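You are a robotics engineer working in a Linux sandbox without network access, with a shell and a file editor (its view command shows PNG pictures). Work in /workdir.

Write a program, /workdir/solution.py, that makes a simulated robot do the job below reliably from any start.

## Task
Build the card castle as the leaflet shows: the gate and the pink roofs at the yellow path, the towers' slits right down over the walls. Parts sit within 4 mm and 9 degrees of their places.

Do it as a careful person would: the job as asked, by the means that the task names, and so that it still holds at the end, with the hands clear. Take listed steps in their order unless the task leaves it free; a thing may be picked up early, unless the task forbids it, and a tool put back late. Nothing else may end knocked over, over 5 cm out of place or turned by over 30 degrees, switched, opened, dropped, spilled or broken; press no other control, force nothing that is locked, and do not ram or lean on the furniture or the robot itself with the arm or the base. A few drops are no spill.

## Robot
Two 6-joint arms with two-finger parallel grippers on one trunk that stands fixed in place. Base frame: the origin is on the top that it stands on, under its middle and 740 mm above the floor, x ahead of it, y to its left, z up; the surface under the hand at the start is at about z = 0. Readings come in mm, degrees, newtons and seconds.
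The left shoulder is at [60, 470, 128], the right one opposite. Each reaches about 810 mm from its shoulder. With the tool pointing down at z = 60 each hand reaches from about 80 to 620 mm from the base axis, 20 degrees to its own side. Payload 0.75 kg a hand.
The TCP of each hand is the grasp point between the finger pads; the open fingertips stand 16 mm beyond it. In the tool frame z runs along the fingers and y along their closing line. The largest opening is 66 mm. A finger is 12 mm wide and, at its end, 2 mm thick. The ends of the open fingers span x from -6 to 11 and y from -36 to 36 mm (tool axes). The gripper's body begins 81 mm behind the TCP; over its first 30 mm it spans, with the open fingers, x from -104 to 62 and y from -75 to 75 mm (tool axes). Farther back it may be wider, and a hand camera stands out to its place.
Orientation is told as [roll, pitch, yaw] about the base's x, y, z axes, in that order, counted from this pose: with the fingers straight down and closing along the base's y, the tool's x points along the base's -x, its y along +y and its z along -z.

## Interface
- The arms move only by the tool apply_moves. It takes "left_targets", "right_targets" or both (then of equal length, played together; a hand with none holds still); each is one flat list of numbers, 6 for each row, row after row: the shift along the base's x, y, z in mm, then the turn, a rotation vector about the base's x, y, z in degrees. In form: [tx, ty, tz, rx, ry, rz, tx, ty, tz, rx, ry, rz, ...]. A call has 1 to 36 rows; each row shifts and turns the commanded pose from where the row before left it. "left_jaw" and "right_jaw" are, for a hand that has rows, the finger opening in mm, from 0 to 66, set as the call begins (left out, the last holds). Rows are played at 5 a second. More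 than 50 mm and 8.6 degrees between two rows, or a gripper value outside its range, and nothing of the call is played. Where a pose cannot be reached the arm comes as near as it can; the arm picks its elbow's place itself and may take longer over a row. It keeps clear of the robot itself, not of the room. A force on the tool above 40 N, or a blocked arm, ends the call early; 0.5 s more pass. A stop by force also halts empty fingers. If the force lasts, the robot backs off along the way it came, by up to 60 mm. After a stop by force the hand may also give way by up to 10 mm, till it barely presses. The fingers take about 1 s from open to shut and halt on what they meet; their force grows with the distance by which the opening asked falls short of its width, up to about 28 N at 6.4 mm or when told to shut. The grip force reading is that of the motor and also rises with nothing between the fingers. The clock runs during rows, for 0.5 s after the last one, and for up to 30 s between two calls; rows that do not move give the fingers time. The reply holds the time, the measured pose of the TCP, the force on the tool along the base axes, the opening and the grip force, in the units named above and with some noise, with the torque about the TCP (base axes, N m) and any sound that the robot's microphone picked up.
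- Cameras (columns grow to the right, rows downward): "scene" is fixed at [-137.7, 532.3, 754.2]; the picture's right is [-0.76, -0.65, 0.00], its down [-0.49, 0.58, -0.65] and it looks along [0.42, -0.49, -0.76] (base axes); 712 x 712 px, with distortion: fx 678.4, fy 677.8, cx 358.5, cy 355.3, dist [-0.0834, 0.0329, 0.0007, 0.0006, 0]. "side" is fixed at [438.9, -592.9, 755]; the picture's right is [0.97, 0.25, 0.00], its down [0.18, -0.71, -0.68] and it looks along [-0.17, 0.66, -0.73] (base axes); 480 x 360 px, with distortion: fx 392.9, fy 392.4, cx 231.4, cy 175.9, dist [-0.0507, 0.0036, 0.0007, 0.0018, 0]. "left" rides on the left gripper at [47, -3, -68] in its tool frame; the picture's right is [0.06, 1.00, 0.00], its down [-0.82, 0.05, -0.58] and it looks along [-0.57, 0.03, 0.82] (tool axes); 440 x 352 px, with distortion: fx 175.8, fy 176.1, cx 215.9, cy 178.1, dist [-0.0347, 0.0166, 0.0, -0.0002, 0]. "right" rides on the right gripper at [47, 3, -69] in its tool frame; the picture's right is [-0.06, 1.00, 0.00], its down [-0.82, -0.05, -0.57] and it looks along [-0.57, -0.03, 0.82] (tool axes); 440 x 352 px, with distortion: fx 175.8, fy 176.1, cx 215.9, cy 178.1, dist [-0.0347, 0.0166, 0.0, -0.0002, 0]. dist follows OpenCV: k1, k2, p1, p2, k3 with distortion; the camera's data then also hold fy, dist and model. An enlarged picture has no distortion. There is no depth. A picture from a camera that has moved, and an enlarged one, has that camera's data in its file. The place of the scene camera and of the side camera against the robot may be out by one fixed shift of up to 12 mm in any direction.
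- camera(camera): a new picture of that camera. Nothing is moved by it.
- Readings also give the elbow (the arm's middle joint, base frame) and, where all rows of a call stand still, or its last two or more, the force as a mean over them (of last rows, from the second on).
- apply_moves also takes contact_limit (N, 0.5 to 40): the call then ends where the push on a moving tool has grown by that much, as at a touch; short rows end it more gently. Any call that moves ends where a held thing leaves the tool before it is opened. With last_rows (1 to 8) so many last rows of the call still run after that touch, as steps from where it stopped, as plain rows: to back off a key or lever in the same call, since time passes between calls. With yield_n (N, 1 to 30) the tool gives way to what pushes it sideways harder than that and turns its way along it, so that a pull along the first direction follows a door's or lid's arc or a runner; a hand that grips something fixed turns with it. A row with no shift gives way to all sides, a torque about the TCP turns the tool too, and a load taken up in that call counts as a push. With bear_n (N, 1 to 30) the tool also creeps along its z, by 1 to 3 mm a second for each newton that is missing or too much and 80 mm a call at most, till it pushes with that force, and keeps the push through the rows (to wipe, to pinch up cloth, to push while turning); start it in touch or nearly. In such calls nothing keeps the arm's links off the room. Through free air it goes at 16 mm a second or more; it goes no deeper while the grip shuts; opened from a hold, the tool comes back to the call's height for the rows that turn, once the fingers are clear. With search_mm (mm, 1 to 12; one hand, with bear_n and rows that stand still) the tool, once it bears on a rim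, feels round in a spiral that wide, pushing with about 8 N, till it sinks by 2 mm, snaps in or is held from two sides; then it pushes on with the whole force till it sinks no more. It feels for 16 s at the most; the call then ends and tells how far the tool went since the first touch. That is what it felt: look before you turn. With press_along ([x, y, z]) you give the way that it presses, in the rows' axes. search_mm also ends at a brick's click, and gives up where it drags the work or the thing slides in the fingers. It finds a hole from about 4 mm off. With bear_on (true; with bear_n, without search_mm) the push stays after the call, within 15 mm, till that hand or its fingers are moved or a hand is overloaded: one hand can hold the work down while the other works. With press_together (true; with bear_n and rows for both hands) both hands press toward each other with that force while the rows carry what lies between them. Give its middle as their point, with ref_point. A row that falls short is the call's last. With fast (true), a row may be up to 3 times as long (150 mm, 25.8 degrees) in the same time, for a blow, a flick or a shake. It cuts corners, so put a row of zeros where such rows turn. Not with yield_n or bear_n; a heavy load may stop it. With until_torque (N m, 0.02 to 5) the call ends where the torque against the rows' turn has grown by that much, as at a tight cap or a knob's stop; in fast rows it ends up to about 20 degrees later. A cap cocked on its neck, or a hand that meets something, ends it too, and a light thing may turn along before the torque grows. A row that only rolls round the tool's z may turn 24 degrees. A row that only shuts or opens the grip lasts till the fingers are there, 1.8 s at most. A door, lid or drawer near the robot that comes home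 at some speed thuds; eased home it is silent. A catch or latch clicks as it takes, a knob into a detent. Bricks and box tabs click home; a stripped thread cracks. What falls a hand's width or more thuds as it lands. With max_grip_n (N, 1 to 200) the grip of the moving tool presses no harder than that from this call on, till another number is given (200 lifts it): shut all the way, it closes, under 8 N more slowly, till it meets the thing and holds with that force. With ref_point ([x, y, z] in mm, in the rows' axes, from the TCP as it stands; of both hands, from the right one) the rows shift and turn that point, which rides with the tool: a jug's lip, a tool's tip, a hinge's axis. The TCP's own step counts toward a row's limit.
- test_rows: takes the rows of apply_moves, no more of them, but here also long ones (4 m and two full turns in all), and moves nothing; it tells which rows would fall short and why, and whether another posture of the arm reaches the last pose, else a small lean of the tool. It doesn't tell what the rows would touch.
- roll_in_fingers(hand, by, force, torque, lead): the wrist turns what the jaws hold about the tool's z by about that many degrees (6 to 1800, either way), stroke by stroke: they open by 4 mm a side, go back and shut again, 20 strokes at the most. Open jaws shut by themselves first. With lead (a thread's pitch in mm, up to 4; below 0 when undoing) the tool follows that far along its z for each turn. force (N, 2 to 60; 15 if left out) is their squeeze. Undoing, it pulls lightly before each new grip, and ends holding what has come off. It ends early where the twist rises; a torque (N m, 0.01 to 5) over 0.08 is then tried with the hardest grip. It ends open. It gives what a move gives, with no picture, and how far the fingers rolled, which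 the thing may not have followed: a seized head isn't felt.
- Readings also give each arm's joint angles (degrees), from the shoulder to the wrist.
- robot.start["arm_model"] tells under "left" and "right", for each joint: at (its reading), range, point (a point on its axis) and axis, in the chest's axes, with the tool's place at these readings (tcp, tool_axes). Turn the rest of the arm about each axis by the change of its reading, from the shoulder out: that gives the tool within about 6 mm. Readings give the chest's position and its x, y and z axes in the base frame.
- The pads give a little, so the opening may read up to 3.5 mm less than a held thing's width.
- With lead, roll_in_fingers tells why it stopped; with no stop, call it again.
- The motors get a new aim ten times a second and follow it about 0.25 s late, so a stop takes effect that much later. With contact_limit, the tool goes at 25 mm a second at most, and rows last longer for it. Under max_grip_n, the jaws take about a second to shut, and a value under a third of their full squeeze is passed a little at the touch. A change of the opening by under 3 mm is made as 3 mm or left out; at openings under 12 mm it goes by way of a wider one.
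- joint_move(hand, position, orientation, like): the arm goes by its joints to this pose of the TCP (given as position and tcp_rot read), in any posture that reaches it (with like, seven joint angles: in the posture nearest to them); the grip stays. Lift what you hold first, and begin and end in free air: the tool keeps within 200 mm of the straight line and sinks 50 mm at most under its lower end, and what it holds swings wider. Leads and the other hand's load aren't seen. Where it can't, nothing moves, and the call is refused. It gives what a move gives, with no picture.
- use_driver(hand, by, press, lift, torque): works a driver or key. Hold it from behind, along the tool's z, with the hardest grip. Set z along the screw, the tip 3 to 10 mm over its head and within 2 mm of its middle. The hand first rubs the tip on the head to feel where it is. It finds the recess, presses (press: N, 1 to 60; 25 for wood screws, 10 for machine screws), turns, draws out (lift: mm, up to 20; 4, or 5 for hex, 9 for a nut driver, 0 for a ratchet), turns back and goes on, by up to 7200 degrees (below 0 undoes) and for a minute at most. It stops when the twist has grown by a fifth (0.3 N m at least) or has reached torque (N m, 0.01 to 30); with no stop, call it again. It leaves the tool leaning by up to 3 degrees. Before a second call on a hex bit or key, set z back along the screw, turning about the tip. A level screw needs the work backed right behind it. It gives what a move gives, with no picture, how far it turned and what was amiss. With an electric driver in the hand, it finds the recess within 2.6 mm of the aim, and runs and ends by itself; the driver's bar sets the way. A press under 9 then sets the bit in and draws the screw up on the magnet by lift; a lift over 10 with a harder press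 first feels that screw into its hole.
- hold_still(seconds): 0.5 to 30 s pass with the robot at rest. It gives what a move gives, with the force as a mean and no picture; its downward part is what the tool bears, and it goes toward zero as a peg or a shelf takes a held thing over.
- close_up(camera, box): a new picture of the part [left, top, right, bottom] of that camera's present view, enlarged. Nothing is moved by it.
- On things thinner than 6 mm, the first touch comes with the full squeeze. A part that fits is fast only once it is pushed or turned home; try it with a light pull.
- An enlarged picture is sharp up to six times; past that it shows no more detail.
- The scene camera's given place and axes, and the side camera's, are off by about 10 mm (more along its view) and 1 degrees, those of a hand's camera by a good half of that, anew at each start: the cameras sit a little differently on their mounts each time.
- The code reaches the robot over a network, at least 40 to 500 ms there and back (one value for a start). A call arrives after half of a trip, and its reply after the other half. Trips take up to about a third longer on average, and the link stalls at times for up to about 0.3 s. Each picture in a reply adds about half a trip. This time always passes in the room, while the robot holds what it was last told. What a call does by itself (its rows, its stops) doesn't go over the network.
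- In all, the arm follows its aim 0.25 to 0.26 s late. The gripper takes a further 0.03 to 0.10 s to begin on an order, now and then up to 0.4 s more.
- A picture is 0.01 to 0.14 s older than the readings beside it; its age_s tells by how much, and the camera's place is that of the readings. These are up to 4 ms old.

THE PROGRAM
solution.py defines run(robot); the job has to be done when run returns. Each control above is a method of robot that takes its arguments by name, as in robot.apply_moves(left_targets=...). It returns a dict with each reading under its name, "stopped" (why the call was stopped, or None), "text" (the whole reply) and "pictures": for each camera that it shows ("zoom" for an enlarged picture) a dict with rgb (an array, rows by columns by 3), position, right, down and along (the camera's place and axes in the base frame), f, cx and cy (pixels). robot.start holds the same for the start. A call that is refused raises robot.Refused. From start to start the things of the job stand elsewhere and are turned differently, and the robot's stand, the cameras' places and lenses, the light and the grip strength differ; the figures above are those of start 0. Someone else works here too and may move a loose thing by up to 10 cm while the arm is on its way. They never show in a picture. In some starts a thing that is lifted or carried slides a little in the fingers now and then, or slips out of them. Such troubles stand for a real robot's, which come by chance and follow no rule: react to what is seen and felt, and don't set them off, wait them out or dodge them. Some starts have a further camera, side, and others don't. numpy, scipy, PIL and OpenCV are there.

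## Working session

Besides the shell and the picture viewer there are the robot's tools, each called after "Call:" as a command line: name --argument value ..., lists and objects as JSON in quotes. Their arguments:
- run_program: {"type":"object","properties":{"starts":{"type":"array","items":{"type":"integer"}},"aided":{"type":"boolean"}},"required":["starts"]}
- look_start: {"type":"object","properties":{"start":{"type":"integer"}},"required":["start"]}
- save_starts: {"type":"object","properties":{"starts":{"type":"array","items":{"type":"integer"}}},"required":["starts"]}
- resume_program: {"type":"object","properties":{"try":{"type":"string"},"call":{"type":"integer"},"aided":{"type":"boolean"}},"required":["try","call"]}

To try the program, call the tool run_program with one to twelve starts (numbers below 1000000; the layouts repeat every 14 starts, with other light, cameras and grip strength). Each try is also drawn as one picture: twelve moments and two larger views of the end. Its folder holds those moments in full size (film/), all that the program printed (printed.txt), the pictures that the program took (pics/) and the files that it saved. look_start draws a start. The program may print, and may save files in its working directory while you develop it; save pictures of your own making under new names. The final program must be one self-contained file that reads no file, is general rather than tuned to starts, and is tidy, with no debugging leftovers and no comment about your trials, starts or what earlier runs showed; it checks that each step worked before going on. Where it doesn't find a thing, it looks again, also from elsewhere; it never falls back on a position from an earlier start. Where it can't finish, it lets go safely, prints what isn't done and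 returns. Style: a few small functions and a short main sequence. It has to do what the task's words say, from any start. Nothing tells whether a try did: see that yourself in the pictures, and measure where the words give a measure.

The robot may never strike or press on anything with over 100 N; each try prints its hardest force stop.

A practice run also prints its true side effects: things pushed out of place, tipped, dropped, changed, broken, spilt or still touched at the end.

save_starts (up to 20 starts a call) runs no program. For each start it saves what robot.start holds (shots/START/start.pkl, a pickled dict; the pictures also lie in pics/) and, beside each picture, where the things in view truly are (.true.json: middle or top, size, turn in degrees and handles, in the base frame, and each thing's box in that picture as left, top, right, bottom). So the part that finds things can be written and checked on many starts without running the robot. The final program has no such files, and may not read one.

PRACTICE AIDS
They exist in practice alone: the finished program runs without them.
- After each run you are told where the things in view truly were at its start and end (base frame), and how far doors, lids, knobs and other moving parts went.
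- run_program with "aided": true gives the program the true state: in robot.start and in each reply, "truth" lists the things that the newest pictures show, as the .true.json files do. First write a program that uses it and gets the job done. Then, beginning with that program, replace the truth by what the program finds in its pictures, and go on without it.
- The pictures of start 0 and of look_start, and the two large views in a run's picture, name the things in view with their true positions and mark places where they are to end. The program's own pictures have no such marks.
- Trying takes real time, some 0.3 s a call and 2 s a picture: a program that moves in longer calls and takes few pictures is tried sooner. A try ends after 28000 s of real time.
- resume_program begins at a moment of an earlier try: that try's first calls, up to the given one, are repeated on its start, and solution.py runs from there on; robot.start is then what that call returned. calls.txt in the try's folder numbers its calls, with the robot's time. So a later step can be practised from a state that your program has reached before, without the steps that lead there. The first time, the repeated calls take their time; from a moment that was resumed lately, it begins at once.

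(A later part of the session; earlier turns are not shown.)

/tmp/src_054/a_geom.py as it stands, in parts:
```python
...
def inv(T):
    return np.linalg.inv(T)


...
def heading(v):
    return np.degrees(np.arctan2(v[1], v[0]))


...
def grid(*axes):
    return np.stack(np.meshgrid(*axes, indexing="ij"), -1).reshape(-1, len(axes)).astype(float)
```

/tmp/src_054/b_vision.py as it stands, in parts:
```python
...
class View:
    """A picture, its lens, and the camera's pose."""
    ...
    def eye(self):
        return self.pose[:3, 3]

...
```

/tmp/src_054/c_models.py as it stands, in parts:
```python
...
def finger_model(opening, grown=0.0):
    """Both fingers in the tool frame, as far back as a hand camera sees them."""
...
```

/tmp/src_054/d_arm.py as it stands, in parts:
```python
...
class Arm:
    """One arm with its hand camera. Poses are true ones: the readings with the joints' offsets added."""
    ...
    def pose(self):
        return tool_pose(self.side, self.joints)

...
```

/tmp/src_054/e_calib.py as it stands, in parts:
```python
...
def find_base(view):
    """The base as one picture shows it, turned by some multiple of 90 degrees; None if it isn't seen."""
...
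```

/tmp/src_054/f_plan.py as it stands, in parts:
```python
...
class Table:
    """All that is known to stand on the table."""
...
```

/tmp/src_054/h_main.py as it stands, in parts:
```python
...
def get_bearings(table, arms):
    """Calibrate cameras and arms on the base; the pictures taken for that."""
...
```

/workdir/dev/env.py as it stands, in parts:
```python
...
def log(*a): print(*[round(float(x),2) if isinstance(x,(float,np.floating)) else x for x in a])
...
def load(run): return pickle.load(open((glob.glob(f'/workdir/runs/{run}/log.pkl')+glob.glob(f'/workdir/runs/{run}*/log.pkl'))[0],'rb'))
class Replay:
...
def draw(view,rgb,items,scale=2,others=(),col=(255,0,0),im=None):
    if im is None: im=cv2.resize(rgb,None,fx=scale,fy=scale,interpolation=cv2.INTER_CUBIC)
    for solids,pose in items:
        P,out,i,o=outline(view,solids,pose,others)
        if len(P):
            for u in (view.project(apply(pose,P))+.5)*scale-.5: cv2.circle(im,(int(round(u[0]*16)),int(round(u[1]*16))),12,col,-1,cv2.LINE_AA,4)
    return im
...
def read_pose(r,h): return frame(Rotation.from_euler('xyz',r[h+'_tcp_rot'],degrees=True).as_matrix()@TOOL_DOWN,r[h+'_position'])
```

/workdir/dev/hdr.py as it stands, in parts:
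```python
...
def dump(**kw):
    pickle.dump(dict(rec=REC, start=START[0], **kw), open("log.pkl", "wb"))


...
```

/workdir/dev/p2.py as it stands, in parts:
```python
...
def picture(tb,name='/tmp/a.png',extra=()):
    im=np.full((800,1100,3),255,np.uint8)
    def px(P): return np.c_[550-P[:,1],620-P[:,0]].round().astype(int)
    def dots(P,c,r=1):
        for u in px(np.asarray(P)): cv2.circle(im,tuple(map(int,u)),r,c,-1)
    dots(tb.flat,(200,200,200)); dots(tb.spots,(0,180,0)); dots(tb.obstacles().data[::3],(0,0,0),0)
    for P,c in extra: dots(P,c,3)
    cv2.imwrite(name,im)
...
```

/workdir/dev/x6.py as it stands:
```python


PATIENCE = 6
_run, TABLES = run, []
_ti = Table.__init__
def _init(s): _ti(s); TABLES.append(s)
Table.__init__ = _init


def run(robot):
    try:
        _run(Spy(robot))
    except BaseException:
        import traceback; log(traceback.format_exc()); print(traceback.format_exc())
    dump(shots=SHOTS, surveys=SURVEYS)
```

```bash
cd /workdir && awk '{printf "%s:%s:%s ", $1,$2,substr($4,1,2)} NR%12==0{print ""}' runs/056_start220/calls.txt | sed -n 12,26p; ls runs/056_start220/pics | grep png | awk -F_ '{print $2}' | sort | uniq -c; ls runs/056_start220/pics | grep -v "scene\|side" | grep png | sed -n 50,110p | tr '\n' ' '
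```

```text
133:290.3:ap 134:290.5:cl 135:296.0:ap 136:296.2:cl 137:302.1:ap 138:302.2:cl 139:305.3:ap 140:308.4:ap 141:308.6:cl 142:329.2:ap 143:332.1:ap 144:332.3:cl 
145:335.7:ap 146:335.9:cl 147:338.5:ap 148:338.7:cl 149:361.4:ap 150:363.2:ap 151:363.4:te 152:363.6:te 153:370.7:ap 154:370.9:cl 155:373.4:ap 156:373.6:cl 
157:374.8:ap 158:375.9:ap 159:377.2:ap 160:378.3:ap 161:382.0:ap 162:384.1:ap 163:385.6:ap 164:385.8:cl 165:394.0:ap 166:394.2:cl 167:396.8:ap 168:397.9:ap 
169:398.7:ap 170:399.8:ap 171:401.1:ap 172:402.6:ap 173:404.5:ap 174:406.0:ap 175:411.3:ap 176:411.5:cl 177:417.9:ap 178:418.1:cl 179:426.1:ap 180:427.4:ap 
181:427.6:cl 182:433.2:ap 183:433.4:te 184:433.6:te 185:441.6:ap 186:444.3:ap 187:444.5:cl 188:446.7:ap 189:446.9:cl 190:450.7:ap 191:451.8:ap 192:452.9:ap 
193:453.9:ap 194:455.2:ap 195:456.7:ap 196:460.2:ap 197:461.5:ap 198:462.4:ap 199:470.3:ap 200:470.5:cl 201:470.9:cl 202:475.8:ap 203:480.0:ap 204:485.1:ap 
205:485.3:ca 206:487.3:ap 207:487.5:ca 208:489.5:ap 209:489.6:ca 210:492.0:ap 211:492.2:ca 212:495.2:ap 213:495.4:ca 214:497.6:ap 215:497.8:ca 216:499.9:ap 
217:500.2:ca 218:503.1:ap 219:503.3:ca 220:505.1:ap 221:505.2:ca 222:512.4:ap 223:512.6:ca 224:517.8:ap 225:522.9:ap 226:523.1:ca 227:525.1:ap 228:525.2:ca 
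229:527.2:ap 230:527.4:ca 231:529.8:ap 232:530.0:ca 233:533.0:ap 234:533.1:ca 235:535.3:ap 236:535.5:ca 237:537.7:ap 238:537.9:ca 239:540.7:ap 240:540.9:ca 
241:542.7:ap 242:542.9:ca 243:550.1:ap 244:550.2:ca 245:555.4:ap 246:589.9:ap 247:596.2:ap 248:596.4:cl 249:600.7:ap 250:600.9:cl 251:603.9:ap 252:604.1:cl 
253:610.2:ap 254:610.4:cl 255:616.8:ap 256:617.0:cl 257:625.0:ap 258:626.3:ap 259:626.5:cl 260:664.2:ap 261:667.0:ap 262:667.2:cl 263:670.0:ap 264:672.7:ap 
265:672.9:cl 266:675.7:ap 267:678.4:ap 268:678.6:cl 269:685.4:ap 270:686.3:ap 271:687.6:ap 272:689.9:ap 273:692.4:ap 274:692.6:cl 275:692.9:cl 276:697.8:ap 
277:702.1:ap 278:706.8:ap 279:707.0:ca 280:709.0:ap 281:709.1:ca 282:711.1:ap 283:711.3:ca 284:713.7:ap 285:713.9:ca 286:716.9:ap 287:717.0:ca 288:719.3:ap 
289:719.5:ca 290:721.6:ap 291:721.8:ca 292:724.6:ap 293:724.8:ca 294:726.6:ap 295:726.8:ca 296:734.0:ap 297:734.2:ca 298:739.0:ap 299:743.7:ap 300:743.9:ca 
301:745.9:ap 302:746.0:ca 303:748.0:ap 304:748.2:ca 305:750.8:ap 306:751.0:ca 307:754.0:ap 308:754.2:ca 309:756.4:ap 310:756.6:ca 311:758.8:ap 312:758.9:ca 
     80 left.png
     80 right.png
      1 scene.png
      1 side.png
    111 zoom.png
132_zoom.png 134_zoom.png 136_zoom.png 140_zoom.png 142_zoom.png 146_zoom.png 149_zoom.png 152_zoom.png 154_zoom.png 156_zoom.png 159_zoom.png 162_zoom.png 164_zoom.png 167_zoom.png 170_zoom.png 174_zoom.png 176_zoom.png 178_zoom.png 185_zoom.png 187_zoom.png 196_zoom.png 198_zoom.png 209_zoom.png 211_zoom.png 215_zoom.png 221_zoom.png 223_zoom.png 235_zoom.png 236_zoom.png 241_left.png 243_left.png 245_left.png 247_left.png 249_left.png 251_left.png 253_left.png 256_left.png 258_left.png 260_left.png 263_right.png 265_right.png 267_right.png 270_right.png 272_right.png 274_right.png 276_right.png 278_right.png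 280_right.png 282_right.png 287_zoom.png 289_zoom.png 291_zoom.png 293_zoom.png 295_zoom.png 299_zoom.png 303_zoom.png 306_zoom.png 309_zoom.png 315_zoom.png 316_zoom.png 321_left.png 
```

```bash
cd /workdir && cat > dev/strip.py <<'EOF'
import sys,glob,cv2,numpy as np
run,a,b=sys.argv[1],int(sys.argv[2]),int(sys.argv[3]); sc=float(sys.argv[4]) if len(sys.argv)>4 else .8
fs=[f for f in sorted(glob.glob(f'/workdir/runs/{run}/pics/*.png'),key=lambda f:int(f.split('/')[-1].split('_')[0])) if a<=int(f.split('/')[-1].split('_')[0])<=b]
ims=[]
for f in fs:
    im=cv2.resize(cv2.imread(f),(int(440*sc),int(352*sc))); cv2.putText(im,f.split('/')[-1][:-4],(5,15),0,.5,(0,255,255),1); ims.append(im)
c=int(sys.argv[5]) if len(sys.argv)>5 else 4
ims+=[0*ims[0]]*(-len(ims)%c)
cv2.imwrite('/tmp/a.png',np.vstack([np.hstack(ims[i:i+c]) for i in range(0,len(ims),c)]))
EOF
python3 dev/strip.py 056_start220 209 243 .8 3
```

```text
(no output)
```

View /tmp/a.png

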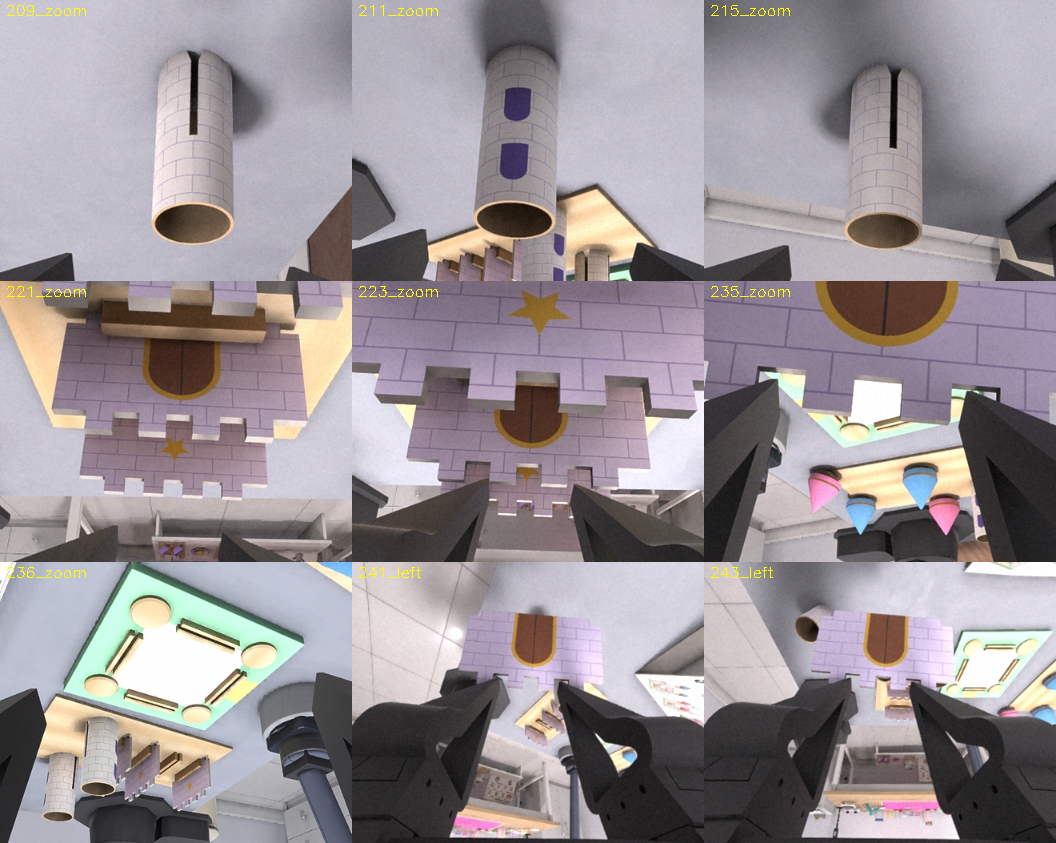

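```bash
cd /workdir && grep -n "def lower" -A16 src/g_act.py && grep -n "def free_hand" -A16 src/g_act.py && grep -n "def let_go" -A10 src/g_act.py && cat dev/mk.sh && cat dev/lg.sh && dev/mk.sh dev/x6.py && sed -n 1,40p dev/hdr.py
```

```text
145:def lower(arm, start, goal):
146-    """Lower the hand in short steps till it is there or is held up; how far it then is above the goal."""
147-    way, lags, sag = gap(start, goal), [0.0], arm.sag
148-    count = int(-way[2] / 3) + 1
149-    for share in [*np.arange(1, count + 1) / count, 1, 1]:
150-        aim = nudged(start, way * share)
151-        arm.glide(aim, 1.5)
152-        lags.append(-gap(arm.pose, aim)[2])
153-        if min(lags[-2:]) > 3.5 or arm.load > 12 or gap(arm.pose, goal)[2] > -0.8:
154-            break
155-    arm.sag = sag
156-    return -gap(arm.pose, goal)[2]
157-
158-
159-def spot(table, arm, part):
160-    """Correct the pose of a part that lies under the hand."""
161-    doubt = np.array([5, 5, 4, 3, 3, 4])
393:def free_hand(table, arms, arm):
394-    """After trouble, put down what the hand still holds, open it and raise it."""
395-    if is_holding(arm):
396-        with contextlib.suppress(Trouble):
397-            set_down(table, arms, arm)
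398-    if is_holding(arm):
399-        height = apply(arm.pose @ arm.held, arm.part.kind.cloud)[:, 2].min()
400-        lower(arm, arm.pose, shifted(arm.pose, -max(height - 3, 1) * Z))
401-    arm.set_jaw(min(66, arm.opening + 8), rows=3)
402-    arm.part = None
403-    arm.glide(shifted(arm.pose, np.clip(200 - arm.pose[2, 3], 0, 80) * Z), 6)
305:def let_go(arm):
306-    arm.glide(shifted(arm.pose, 1.5 * Z), 0.45, jaw=arm.holds.opening)
307-    arm.part = None
308-    arm.glide(shifted(arm.pose, 15 * Z), 3)
309-    with contextlib.suppress(Trouble):  # as far as the arm can
310-        arm.glide(shifted(arm.pose, 35 * Z), 10)
311-
312-
313-def build_in(table, arm, place):
314-    """Carry the held part to its place in the castle and put it in."""
315-    part, kind, unseen = arm.part, arm.part.kind, False
#!/bin/bash
cd /workdir; cat src/*.py dev/hdr.py "$@" > solution.py; python3 -m py_compile solution.py && wc -l solution.py
#!/bin/bash
# short view of a run's log; NNN_startS or NNN
for r in "$@"; do for d in $( [ -d /workdir/runs/$r ] && echo /workdir/runs/$r || echo /workdir/runs/$r*); do echo "### $d"; grep -E "== move|!!|Error|File |${PAT:-zzzz}" $d/log.txt | cut -c1-${W:-150}; tail -1 $d/log.txt | cut -c1-100; done; done
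2061 solution.py


import pickle, time as _time
np.set_printoptions(suppress=True, precision=2, linewidth=200)
_LOG = open("log.txt", "w")
_T0 = _time.time()
REC, START = [], []


def log(*a):
    print("%5.0f" % (_time.time() - _T0), *[str(round(float(x), 2) if isinstance(x, (float, np.floating)) else x).replace("np.float64", "").replace("array", "") for x in a], file=_LOG, flush=True)


class Spy:
    def __init__(s, robot):
        s.robot, s.start, s.Refused, s.truth = robot, robot.start, robot.Refused, robot.start.get("truth")
        START.append(dict(robot.start)); SPY.append(s)

    def __getattr__(s, name):
        def call(**kw):
            r = getattr(s.robot, name)(**kw)
            s.truth = r.get("truth") or s.truth
            REC.append((name, kw, r))
            return r
        return call


def dump(**kw):
    pickle.dump(dict(rec=REC, start=START[0], **kw), open("log.pkl", "wb"))


SHOTS, SPY = [], []


def shot(view, solids, pose, others=()):
    names = {id(k.solids): n for n, k in dict(WALL=WALL, TOWER=TOWER, BLUE=BLUE, PINK=PINK).items()}
    names[id(BASE)] = "BASE"; names[id(RACK)] = "RACK"
    SHOTS.append(dict(pic=view.picture, pose=view.pose, hand=view.hand[0][1], opening=view.arm.opening, cast=view.arm.cast.copy(), items=[(names[id(solids)], pose)],
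                      others=[(names[id(s)], T) for s, T in others if id(s) in names], truth=SPY[0].truth))
    return "#%d" % (len(SHOTS) - 1)
```

Call:
run_program --starts '[220]' --aided true

```text
start 220: the program ran to its end; ended at 1572 s after 581 calls; force stops 0; side effects: none; picture: runs/057_start220/film.png
truly, at the start (base frame, mm): castle base middle [184.0, -7.0, 10.0], turned -91.0 degrees; gate wall middle [87.0, 215.0, 38.0], turned -94.0 degrees; slit tower middle [236.0, 273.0, 54.0], turned 144.0 degrees; pink tower roof middle [0.0, -174.0, 36.0], turned -8.0 degrees; castle wall middle [132.0, 211.0, 38.0], turned -94.0 degrees; slit tower middle [217.0, 152.0, 54.0], turned -13.0 degrees; pink tower roof middle [145.0, -345.0, 39.0], turned -26.0 degrees; castle wall middle [177.0, 208.0, 38.0], turned -94.0 degrees; slit tower middle [224.0, -122.0, 31.0], turned 7.0 degrees; blue tower roof middle [14.0, -282.0, 39.0], turned 0.0 degrees; castle wall middle [42.0, 218.0, 38.0], turned -94.0 degrees; slit tower middle [226.0, -305.0, 54.0], turned -118.0 degrees; blue tower roof middle [148.0, -222.0, 39.0], turned 85.0 degrees; tower board middle [144.0, -264.0, 3.0], turned -95.0 degrees; castle leaflet middle [461.0, -93.0, 133.0], turned -96.0 degrees; wall board middle [157.0, 210.0, 10.0], turned -94.0 degrees
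truly, at the end (base frame, mm): castle base middle [184.0, -7.0, 10.0], turned -92.0 degrees; gate wall middle [324.0, 346.0, 2.0], turned 17.0 degrees; slit tower middle [236.0, 273.0, 54.0], turned 144.0 degrees; pink tower roof middle [0.0, -174.0, 36.0], turned -8.0 degrees; castle wall middle [132.0, 211.0, 38.0], turned -94.0 degrees; slit tower middle [217.0, 152.0, 54.0], turned -13.0 degrees; pink tower roof middle [145.0, -345.0, 39.0], turned -26.0 degrees; castle wall middle [177.0, 208.0, 38.0], turned -94.0 degrees; slit tower middle [301.0, 452.0, 48.0], turned 27.0 degrees; blue tower roof middle [14.0, -282.0, 39.0], turned 0.0 degrees; castle wall middle [42.0, 218.0, 38.0], turned -94.0 degrees; slit tower middle [226.0, -305.0, 54.0], turned -118.0 degrees; blue tower roof middle [148.0, -222.0, 39.0], turned 85.0 degrees; wall board middle [157.0, 210.0, 10.0], turned -94.0 degrees; castle leaflet middle [461.0, -93.0, 133.0], turned -96.0 degrees; tower board middle [144.0, -264.0, 3.0], turned -95.0 degrees
Looking again: the tower didn't stay where it was put.
Looking again: not all parts are seen.
Looking again: not all parts are seen.
Looking again: the castle isn't where it was.
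Looking again: no gate can be taken.
Looking again: no gate can be taken.
Not done: 1 x gate, 3 x wall, 4 x tower, 2 x blue roof, 2 x pink roof
```

```bash
cd /workdir && wc -l runs/057_start220/log.txt && cut -c1-170 runs/057_start220/log.txt | grep -v "guess\|^ *[0-9]* *try" | head -150
```

```text
668 runs/057_start220/log.txt
    5 fingers left [-3.63  0.95  3.89  0.21 -0.05 -0.78] 0.86 133
   33 fingers right [-8.   -4.12  7.61  0.09 -0.18 -0.03] 0.99 161
   66 calibration 38 24 [  0.2  -0.5  -0.5  -2.3  -0.5  -0.6   0.1  -0.3  -0.6   0.4   0.2  -0.    0.   -0.2   0.6  -1.7   1.1  -3.7  -0.    0.2  -0.3  -0.3  -0.   -0.   
   66 survey 0
   88   found blue roof [ 143. -224.   40.] 1 0 0.6 237
   89   found blue roof [   9. -284.   40.] 1 0 0.85 197
   89   found pink roof [ 139. -347.   39.] 1 0 0.88 231
   95   not pink roof [  -5. -176.   37.] 18 0 0.48 203
  100   not pink roof [  -5. -176.   37.] 18 0 0.54 224
  107   not pink roof [  -5. -176.   37.] 18 0 0.48 200
  113   not pink roof [  -5. -176.   37.] 18 0 0.54 223
  117   not pink roof [  -5. -176.   37.] 19 0 0.55 230
  122   not pink roof [  10. -173.   42.] 31 0 0.53 160
  127   not pink roof [  -5. -176.   37.] 19 0 0.5 215
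  128   not pink roof [   3. -162.   56.] 88 0 0.14 64
  129   not pink roof [  19. -188.   63.] 141 0 0.05 26
  130   not pink roof [ 155. -324.   70.] 92 0 0.07 27
  131   not pink roof [  -8. -194.   14.] 97 0 0.2 90
  136   not pink roof [  -5. -176.   37.] 18 0 0.49 206
  137   not pink roof [  35. -108.   75.] 63 0 0.03 12
  138   not pink roof [   5. -180.   39.] 123 0 0.25 121
  143   not pink roof [  -6. -176.   37.] 19 0 0.49 208
  144   not pink roof [ 134. -406.   28.] 20 0 0.05 9
  145   found wall [ 38. 219.  38.] 2 0 0.66 190
  146   not wall [ -7. 222.  40.] 2 0 0.0 0
  147   found wall [ 85. 212.  38.] 1 0 0.54 159
  149   found wall [130. 209.  38.] 1 0 0.71 113
  150   found wall [176. 223.  37.] 1 0 0.73 115
  151 slits 8.9 -1.05 14 1 0
  151   found tower [ 220. -308.   53.] 1 0 0.88 298
  156 slits 9.01 1.98 0 1 0
  156   found tower [235. 269.  56.] 0 0 0.65 256
  157 slits 17.3 4.4 107 1 0
  157   found tower [215. 149.  54.] 0 0 0.75 341
  159   not tower [ 220. -107.   63.] 4 0 0.16 59
  160   not tower [ 221. -156.   54.] 1 0 0.17 73
  161 slits -8.6 -9.2 20 1 4
  162   not tower [404.  68.  51.] 5 0 0.26 113
  163   not tower [395.  26.  54.] 2 0 0.18 69
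  164 slits 42.97 3.77 86 1 0
  164   found tower [ 221. -126.   32.] 78 0 0.84 523
  176 study blue roof [ 143. -225.   40.] [-0.42  0.17  0.05  2.03  1.01  6.74] 0.86 #0 #1 #2
  188 study wall [ 88. 210.  45.] [ 3.56 -1.65  6.27 -0.47 -0.26 -1.3 ] 0.7 #3 #4 #5
  197 slits 55.23 0.62 1 1 0
  197 study tower [ 220. -308.   53.] [-0.05 -0.69  0.31 -0.41 -0.04  0.25] 0.95 #6 #7 #8
  206 slits 47.91 6.97 114 1 0
  206 study tower [241. 269.  60.] [ 5.71 -0.91  3.73 -1.29 -0.58  7.18] 0.56 #9 #10 #11
  217 slits 33.8 4.61 2 1 2
  217 study tower [214. 146.  57.] [-0.29 -2.68  3.34  0.15 -0.76 -1.27] 0.67 #12 #13 #14
  224 base [ 0.09 -0.16  0.57  0.38  0.12  0.02] 0.89 242 #15
  224 base [-0.47 -0.6   1.23  0.19  0.03 -0.  ] 0.8 214 #16
  224 base [ 1.63  0.14 -0.02  0.01 -0.01  0.1 ] 0.19 21 #17
  227 slits 67.88 7.98 1 1 3
  227 study tower [ 220. -125.   31.] [-0.24  0.56 -0.02 -0.61 -0.09 -0.03] 0.6 #18 #19 #20
  245   found pink roof [  -5. -176.   39.] 21 0 0.65 406
  258 study pink roof [  -5. -176.   38.] [-0.1  -0.33 -0.32  0.58  1.11  0.14] 0.83 #21 #22 #23
  258 doors [(0.0701751708984375), (0.5806741714477539), (0.025237202644348145), (-0.0420231819152832)]
  271 stock [('blue roof', ([ 143., -225.,   40.]), 1, None), ('blue roof', ([   9., -284.,   40.]), 1, None), ('pink roof', ([ 139., -347.,   39.]), 1, None), ('wall', (
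  296 == move tower [ 220. -125.   31.] None [306. 456.   0.] left 1.14 -30.0 144
  300 refit tower [-2.76 -9.68  6.35 -1.7   0.87 -0.2 ] 0.9 [285] #24
  302 refit tower [ 0.08 -1.03  1.11 -0.32  0.05 -0.03] 0.91 [285] #25
  305 gripped 42.5 3.6 [ 0.25  0.96  0.76  0.19 -0.03  0.04]
  308 refit tower [-2.31 -1.14  0.57  0.93  7.93  1.79] 0.86 [249] #26
  308 slits 106.83 15.39 119 1 0
  308 refit tower [-0.01 -0.02 -0.01  0.06  3.    0.54] 0.87 [250] #27
  312 refit tower [-0.11 -0.08  0.2   0.14  0.03  0.02] 0.89 [261] #28
  312 slits 135.55 21.13 0 1 0
  312 refit tower [-0.01 -0.07  0.28  0.14 -0.02  0.05] 0.91 [268] #29
  327 slits 141.36 15.0 0 1 0
  327 study tower [311. 453.  45.] [ 4.76 -4.34 -2.24 -1.48  0.69 -0.5 ] 0.39 #30 #31 #32
  327 !! TROUBLE the tower didn't stay where it was put 175 
  333 base [-2.96 -3.37 -0.69 -0.03  0.01 -0.65] 0.84 501 #33
  333 base [-0.09 -0.19 -0.16 -0.01  0.04 -0.02] 0.84 500 #34
  333 base [1.95 4.23 1.29 0.45 0.11 0.62] 0.85 567 #35
  362 base again [ 3.41  3.1   1.2  -0.04  0.05  0.64] 0.8
  362 survey 1
  362 known blue roof [ 143. -225.   40.] [ 0.13  0.25  0.28 -0.1   1.07  0.  ] 0.86
  363 known blue roof [   9. -284.   40.] [ 0.6   0.43  0.65  0.25 -0.1  -0.02] 0.71
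  363 known pink roof [ 139. -347.   39.] [ 0.41 -0.37  0.2  -0.32 -0.09  0.01] 0.88
  363 known wall [ 38. 219.  38.] [ 0.77 -0.64 -0.56  0.04 -0.18 -0.44] 0.58
  363 known gate [ 88. 210.  45.] [-0.49  2.64  1.02 -0.84  0.6   0.91] 0.58
  363 known wall [130. 209.  38.] [ 1.15  0.99  0.1  -0.1  -0.24  1.15] 0.77
  363 known wall [176. 223.  37.] [-0.35 -0.17  0.62 -0.09 -0.49 -0.23] 0.28
  363 known tower [ 220. -308.   53.] [ 0.29  0.5  -0.17  0.19 -0.03  0.08] 0.93
  363 known tower [241. 269.  60.] [-3.85  0.85 -0.32  1.29  0.21 -0.67] 0.68
  363 known tower [214. 146.  57.] [-1.25 -0.06 -0.26 -1.68  0.74  0.03] 0.4
  364 known pink roof [  -5. -176.   38.] [ 0.39  0.1   0.39 -0.54  0.17 -0.14] 0.75
  371   not wall [112.  -8.  45.] 0 0 0.08 12
  371   not wall [109.  -7.  45.] 4 0 0.07 11
  372   not wall [113.  -8.  45.] 4 0 0.17 24
  372   not wall [108.  -6.  44.] 9 0 0.1 17
  372   not wall [115.  -9.  44.] 9 0 0.11 15
  373   not wall [ -7. 222.  40.] 2 0 0.0 0
  374   not wall [ 84. 211.  37.] 2 0 0.6 3
  375   not wall [180. 206.  37.] 1 0 0.42 79
  376   found wall [178. 208.  40.] 3 0 0.51 136
  381 slits -1.0 -2.42 55 1 1
  381   not tower [217. 151.  61.] 1 0 0.48 174
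  385 slits 28.4 4.27 5 1 0
  385   found tower [302. 445.  47.] 1 0 0.7 215
  386 slits -1.23 -2.26 61 1 1
  386   not tower [404.  99.  58.] 5 0 0.25 101
  388   not tower [398.  56.  57.] 1 0 0.18 77
  389   not tower [394.  17.  60.] 1 0 0.17 64
  390   not tower [382. -31.  64.] 5 0 0.19 80
  391   not tower [384. -74.  53.] 9 0 0.21 75
  396 slits -1.05 -2.43 7 1 0
  396   not tower [218. 151.  61.] 2 0 0.46 172
  400 slits -16.15 -16.32 25 -1 -8
  400   not tower [189. -12.  31.] 79 0 0.4 47
  401   not tower [396.  70.  82.] 98 0 0.13 83
  405 slits -9.4 -10.46 20 -1 -4
  405   not tower [182. -51.  24.] 81 0 0.55 151
  410 slits -14.97 -15.34 40 1 -8
  410   not tower [200.  15.  29.] 88 0 0.46 94
  411   not tower [394. -15.  83.] 103 0 0.2 97
  415 slits -5.56 -9.48 93 -1 -2
  415   not tower [396.  31.  16.] 91 0 0.32 128
  417   not tower [403. -71. 132.] 118 0 0.16 104
  418   not tower [-25.  76. 114.] 78 0 0.21 40
  419 slits -6.21 -9.18 114 1 -3
  419   not tower [ 11. -65. 116.] 100 0 0.3 54
  421   not tower [  9. 106. 113.] 71 0 0.12 23
  422   not tower [ -20. -115.  110.] 96 0 0.08 14
  439 study wall [ 41. 215.  44.] [ 4.09 -5.49  5.66 -2.42 -1.93  1.19] 0.59 #36 #37 #38
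  450 study gate [ 86. 208.  44.] [-2.45 -2.27 -0.24  0.44  0.72 -1.53] 0.57 #39 #40 #41
  461 study wall [180. 205.  45.] [ 2.4  -3.49  5.26 -0.29 -0.49 -0.89] 0.42 #42 #43 #44
  474 slits 52.78 5.97 1 1 0
  475 study tower [305. 445.  52.] [ 2.76 -1.67  4.92 -1.39  0.   -0.68] 0.39 #45 #46 #47
  482   not wall [112.  -8.  45.] 0 0 0.08 12
  482   not wall [109.  -7.  45.] 4 0 0.07 11
  483   not wall [113.  -8.  45.] 4 0 0.17 24
  483   not wall [108.  -6.  44.] 9 0 0.1 17
  484   not wall [115.  -9.  44.] 9 0 0.11 15
  486   not wall [180. 201.  38.] 1 0 0.42 250
  488   not wall [180. 201.  39.] 1 0 0.44 252
  489   not wall [296. 455.  39.] 0 0 0.05 45
  490   not wall [304. 419.  39.] 0 0 0.03 24
  492   not wall [ -45. -157.   39.] 0 0 0.04 9
  493   not wall [ -68. -167.   39.] 0 0 0.04 5
  494   not wall [ -43. -154.   39.] 0 0 0.01 1
  495   not wall [295. 459.  39.] 0 0 0.04 30
  496   not wall [ -58. -157.   23.] 61 0 0.05 3
  497   not wall [   6. -162.   54.] 28 0 0.05 6
  498   not wall [292. 432.  56.] 108 0 0.03 18
  499   not wall [ -57. -208.   23.] 106 0 0.07 5
  500   not wall [301. 433.  58.] 43 0 0.05 28
  502   not wall [179. 202.  49.] 6 0 0.26 180
  503   not wall [ -49. -172.   47.] 129 0 0.15 15
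  504   not wall [ -30. -136.   42.] 94 0 0.06 4
```

```bash
cd /workdir && grep -h "fingers \(left\|right\)" runs/04[4-9]*/log.txt runs/05*/log.txt | awk '{print $(NF-1), $NF}' | sort -n | awk '{printf "%s/%s ", $1,$2}' | cut -c1-900; echo; grep "calibration" runs/057_start220/log.txt; grep -h "calibration" runs/053*/log.txt | head -3; cat src/e_calib.py | sed -n 1,30p; cat dev/fc.py | head -30; cat dev/env.py
```

```text
0.4/60 0.86/133 0.86/134 0.87/129 0.88/130 0.91/123 0.94/132 0.94/135 0.94/148 0.95/126 0.95/139 0.95/141 0.95/141 0.95/142 0.96/127 0.96/127 0.96/129 0.96/129 0.96/131 0.96/133 0.96/133 0.96/138 0.96/140 0.96/147 0.96/149 0.97/131 0.97/133 0.97/133 0.97/135 0.97/138 0.97/138 0.97/139 0.97/139 0.97/140 0.97/141 0.97/141 0.97/141 0.97/145 0.97/146 0.97/146 0.97/147 0.97/149 0.97/149 0.97/152 0.97/153 0.98/134 0.98/135 0.98/135 0.98/137 0.98/138 0.98/139 0.98/139 0.98/140 0.98/140 0.98/142 0.98/143 0.98/144 0.98/144 0.98/145 0.98/145 0.98/146 0.98/146 0.98/151 0.98/157 0.98/157 0.98/157 0.98/158 0.98/159 0.99/126 0.99/133 0.99/133 0.99/134 0.99/134 0.99/136 0.99/136 0.99/136 0.99/137 0.99/138 0.99/138 0.99/139 0.99/142 0.99/142 0.99/142 0.99/143 0.99/143 0.99/143 0.99/143 0.99/144 0.99/144 0.99/144 0.99/144 0.99/145 0.99/145 0.99/145 0.99/146 0.99/146 0.99/146 0.99/147 0.99/147 0.99/147 0.

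   66 calibration 38 24 [  0.2  -0.5  -0.5  -2.3  -0.5  -0.6   0.1  -0.3  -0.6   0.4   0.2  -0.    0.   -0.2   0.6  -1.7   1.1  -3.7  -0.    0.2  -0.3  -0.3  -0.   -0.   -8.9 -18.4  -0.    3.1] [1.  0.5 1.4 1.6 0.7 1.  1.3 1.4 4.2 2.8 2.4 0.2 0.4 0.6 0.4 0.4 0.2 0.2 0.9 0.8 0.8 0.3 0.3 0.3]
  118 calibration 38 29 [-1.4 -0.   0.   2.6 -1.1  4.3 -0.   0.3 -0.1  0.3 -0.1  0.1 -0.8 -0.3 -0.4  1.1  2.1  0.4  0.1  0.2 -0.1 -0.1 -0.   0.  -9.3 -7.3 -0.1 -1.1] [0.4 0.4 0.4 0.7 0.4 0.4 0.6 0.4 0.7 2.9 1.6 0.4 0.1 0.8 0.4 0.1 0.4 0.5 0.6 1.1 0.5 0.8 0.5 0.4 0.5 1.1 0.5 0.3 0.4]
  124 calibration 38 33 [  0.4  -0.2   0.4  -2.6  -0.1  -0.8   0.4   0.   -0.6   0.1  -0.2  -0.   -0.9  -0.2  -0.    2.2   1.7  -1.5   0.3   0.3  -0.4  -0.2  -0.1  -0.  -14.8  -4.6  -0.1   0.9] [0.5 1.1 0.6 1.3 0.8 1.1 2.1 0.5 0.7 0.6 1.  0.8 2.4 1.1 1.3 0.1 1.2 0.2 0.7 0.7 0.2 0.7 0.7 0.5 0.8 0.6 0.2 0.9 0.6 0.9 0.5 0.7 0.8]
  109 calibration 38 32 [ -1.5   0.6  -0.3   1.4  -3.4  -1.4   0.1   0.3  -0.3  -0.2  -0.   -0.   -0.2   0.3  -0.3  -2.7   2.6  -2.    0.    0.2   0.2  -0.1  -0.   -0.   12.7 -29.4  -0.    1.1] [0.4 0.7 1.  1.3 0.6 0.9 0.8 0.5 0.6 2.5 1.1 0.6 1.2 1.2 1.4 0.4 0.2 0.4 0.3 0.5 0.9 0.3 1.6 0.4 1.3 0.7 1.2 0.5 1.  0.4 0.6 0.5]


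# ---------------------------------------------------------------- finding out where cameras and hands truly are

def calibrate_camera(arm):
    """Find the hand camera's place on the gripper from the outline of the fingertips; whether they were seen."""
    view, fingers = arm.look(apply(arm.pose, [0, 0, 12]), 110), finger_model(arm.opening)
    view.pose, view.hand = arm.told_mount, []
    view.colour[..., 1:] = 0
    light = view.colour[..., 0].copy()
    points, out = outline(view, fingers, np.eye(4))[:2]
    shifts = grid(np.arange(-18, 19, 1.5), np.arange(-15, 16, 1.5), np.arange(-27, 28, 1.5))
    pixels = view.project(points + shifts[:, None])
    contrast = np.clip(view.sample(pixels + 5 * out, light) - view.sample(pixels - 5 * out, light), -0.6, 0.6)
    fit = max((fit_model([view], fingers, np.eye(4), [5, 5, 5, 0.5, 0.5, 0.5], reaches=(10, 6, 4, 3),
                         start=frame(at=shift)) for shift in shifts[np.argsort(-contrast.sum(1))[:6]]),
              key=lambda fit: fit.count)
    log("fingers", arm.name, gap(np.eye(4), fit.pose), fit.share, fit.count)
    if fit.share > 0.8:
        arm.mount = inv(fit.pose) @ arm.told_mount
    return fit.share > 0.8


def calibrate_colours(arm, views):
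    """Take the colour cast out of the arm's pictures, going by the table's grey, and see what its fingers hide."""
    colours = np.concatenate([view.colour[:150:4, ::4].reshape(-1, 3) for view in views])
    tints = colours[colours[:, 0] > 4.3, 1:]
    usual = np.median(tints, axis=0)
    for radius in (0.15, 0.1, 0.06, 0.04, 0.04, 0.04):
        usual = tints[np.linalg.norm(tints - usual, axis=1) < radius].mean(0)
exec(open('/workdir/dev/env.py').read())
for s in [0,1,2,4,5,7,8,10,11,12,13,20]:
  d=load(f'017_start{s}')
  for side in (0,1):
    R=Replay(d,d['start']); arms=[Arm(R,n) for n in('left','right')]; a=arms[side]
    R.k=[k for k,(n,kw,r) in enumerate(d['rec']) if kw.get(a.name+'_jaw')==24][0]
    o=[]; log=lambda *x:o.append(f"{x[2]} {x[3]:.2f}")
    for _ in (0,1): a.note(R.apply_moves()); calibrate_camera(a)
    print(s,side,*o)
import sys,glob,pickle,time
sys.path.insert(0,'/workdir/dev')
for f in sorted(glob.glob('/workdir/src/*.py')): exec(compile(open(f).read(),f,'exec'))
import plot as PL
np.set_printoptions(suppress=True,precision=2,linewidth=190)
def log(*a): print(*[round(float(x),2) if isinstance(x,(float,np.floating)) else x for x in a])
def note(*a,**k): pass
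def load(run): return pickle.load(open((glob.glob(f'/workdir/runs/{run}/log.pkl')+glob.glob(f'/workdir/runs/{run}*/log.pkl'))[0],'rb'))
class Replay:
    class Refused(Exception): pass
    def __init__(s,d,start): s.rec,s.k,s.start=d['rec'],0,start
    def __getattr__(s,name):
        def call(**kw):
            n,_,r=s.rec[s.k]; s.k+=1; assert n==name,(n,name,s.k); return r
        return call
def draw(view,rgb,items,scale=2,others=(),col=(255,0,0),im=None):
    if im is None: im=cv2.resize(rgb,None,fx=scale,fy=scale,interpolation=cv2.INTER_CUBIC)
    for solids,pose in items:
        P,out,i,o=outline(view,solids,pose,others)
        if len(P):
            for u in (view.project(apply(pose,P))+.5)*scale-.5: cv2.circle(im,(int(round(u[0]*16)),int(round(u[1]*16))),12,col,-1,cv2.LINE_AA,4)
    return im
def sview(s,arm=None):
    v=View(s['pic'],s['pose'],s['cast']); v.hand=[(finger_model(s['opening'],.8),s['hand'])]; v.close=False; v.arm=arm; return v
class FArm: pass
def restore(d,k):
    s=d['surveys'][k]; A={}
    for side,c in s['clear'].items():
        A[side]=FArm(); A[side].clear=c; A[side].side=side; A[side].offsets,A[side].mount,A[side].cast=s['calib'][side]; A[side].opening=66
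    tb=Table(); tb.base,tb.leaflet,tb.spots=s['base'],s['leaflet'],s['spots']
    tb.rack=s.get('rack',[])
    for n,p,g,pl,su in s['parts']:
        q=Part({k.name:k for k in KINDS}[n],p); q.gate,q.place,q.suspect=g,pl,su; tb.parts.append(q)
    return tb,[sview(v,A[v['side']]) for v in s['views']],A,s['truth']
def read_pose(r,h): return frame(Rotation.from_euler('xyz',r[h+'_tcp_rot'],degrees=True).as_matrix()@TOOL_DOWN,r[h+'_position'])
```

```bash
cd /workdir && grep "fingers \(left\|right\)" runs/04[4-9]*/log.txt runs/05*/log.txt | awk '$(NF-1)<0.93' | cut -c1-130; cat > dev/g1.py <<'EOF'
exec(open('/workdir/dev/env.py').read())
d=load(sys.argv[1]); R=Replay(d,d['start']); arms=[Arm(R,n) for n in('left','right')]
_cc=calibrate_camera; ims=[]
_look=Arm.look; LAST=[]
def look(s,*a,**k):
    v=_look(s,*a,**k); LAST.append(v); return v
Arm.look=look
def calibrate_camera(arm):
    r=_cc(arm); v=LAST[-1]; v.pose=arm.mount
    ims.append(draw(v,v.picture['rgb'],[(finger_model(arm.opening),np.eye(4))],1.5)); return r
tb=Table(); views=get_bearings(tb,arms)
PL.grid(ims,2,'/tmp/a.png')
print(tb.base[:3,3], heading(tb.base[:,0]))
for v in views:
    f=find_base(v)
    print(v.arm.name, None if not f else (round(f.share,2),f.count, (f.pose[:3,3]-tb.base[:3,3]).round(1)))
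EOF
OMP_NUM_THREADS=1 python3 dev/g1.py 057 | cut -c1-200 | head -24
```

```text
runs/046_start111/log.txt:   44 fingers right [ 3.9  -6.14  2.18  0.14  0.16  0.14] 0.87 129
runs/050_start150/log.txt:    6 fingers left [-4.28 -1.4  -0.39 -0.01  0.02  0.03] 0.4 60
runs/050_start150/log.txt:    8 fingers left [-5.19 -0.51  2.16 -0.13 -0.    0.39] 0.86 134
runs/052_start144/log.txt:   40 fingers right [ 7.05 -3.16  3.95 -0.34  0.28  0.49] 0.88 130
runs/053_start154/log.txt:    4 fingers left [  1.49   0.54 -11.33   0.13  -0.1    0.42] 0.91 123
runs/057_start220/log.txt:    5 fingers left [-3.63  0.95  3.89  0.21 -0.05 -0.78] 0.86 133
fingers left [-3.63  0.95  3.89  0.21 -0.05 -0.78] 0.86 133
fingers right [-8.   -4.12  7.61  0.09 -0.18 -0.03] 0.99 161
calibration 38 24 [  0.2  -0.5  -0.5  -2.3  -0.5  -0.6   0.1  -0.3  -0.6   0.4   0.2  -0.    0.   -0.2   0.6  -1.7   1.1  -3.7  -0.    0.2  -0.3  -0.3  -0.   -0.   -8.9 -18.4  -0.    3.1] [1.  0.5 1.4
[180.37  -9.84  -0.02] -91.96278472384165
left (np.float64(0.77), np.int64(158), array([-0.1,  0.3, -2.4]))
left None
left None
left (np.float64(0.86), np.int64(449), array([-0.3,  0.7,  0.5]))
left None
left None
left (np.float64(0.82), np.int64(272), array([ 1.5,  1.4, -0.2]))
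left (np.float64(0.8), np.int64(413), array([-1.2,  0.4,  0.9]))
left (np.float64(0.61), np.int64(327), array([-0.1, -0.3,  0.5]))
left None
left None
left (np.float64(0.84), np.int64(289), array([ 1.2,  0.6, -0. ]))
left (np.float64(0.78), np.int64(193), array([0.7, 1. , 2.3]))
left (np.float64(0.82), np.int64(340), array([1.8, 0.5, 1.7]))
left None
left (np.float64(0.81), np.int64(296), array([3.1, 2.7, 5.4]))
left None
left None
left (np.float64(0.79), np.int64(296), array([-2.7, -3.2, -1.8]))
right None
```

View /tmp/a.png

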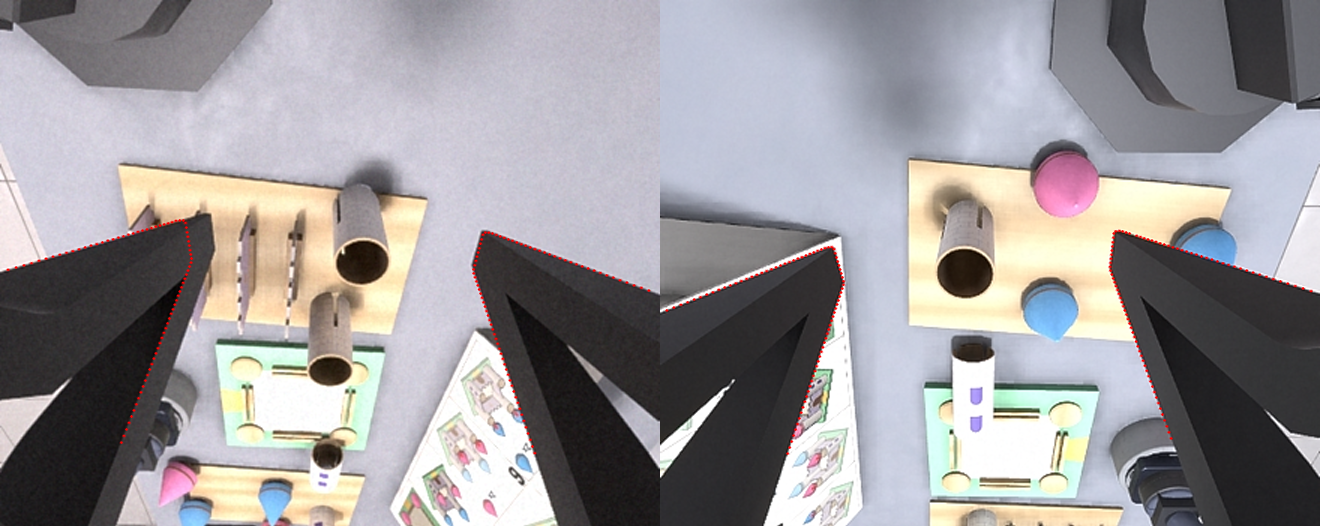

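```bash
cd /workdir && cat > dev/g2.py <<'EOF'
exec(open('/workdir/dev/env.py').read())
import os
out=[]
for f in sorted(glob.glob('/workdir/runs/0[3-5]*/log.pkl')):
    try: d=pickle.load(open(f,'rb'))
    except Exception as e: continue
    st=d['start']; prev=None
    for k,(n,kw,r) in enumerate(d['rec'][:90]):
        if n=='close_up' and prev is not None:
            h=kw['camera']
            if abs(prev[h+'_gripper_width']-66)<1.5 and prev[h+'_position'][2]>240 and k<80:
                T=read_pose(st,h); mount=inv(T)@View(st['pictures'][h]).pose
                out.append(dict(run=f.split('/')[-2],k=k,h=h,pic=r['pictures']['zoom'],mount=mount,opening=prev[h+'_gripper_width']))
        if n=='apply_moves': prev=r
pickle.dump(out,open('/tmp/fingers.pkl','wb')); print(len(out), len({(o['run'].split('_')[1],o['h']) for o in out}))
EOF
ls runs/*/log.pkl | wc -l; time python3 dev/g2.py
```

```text
129
251 148
real	0m36.545s
user	0m21.975s
sys	0m6.576s
```

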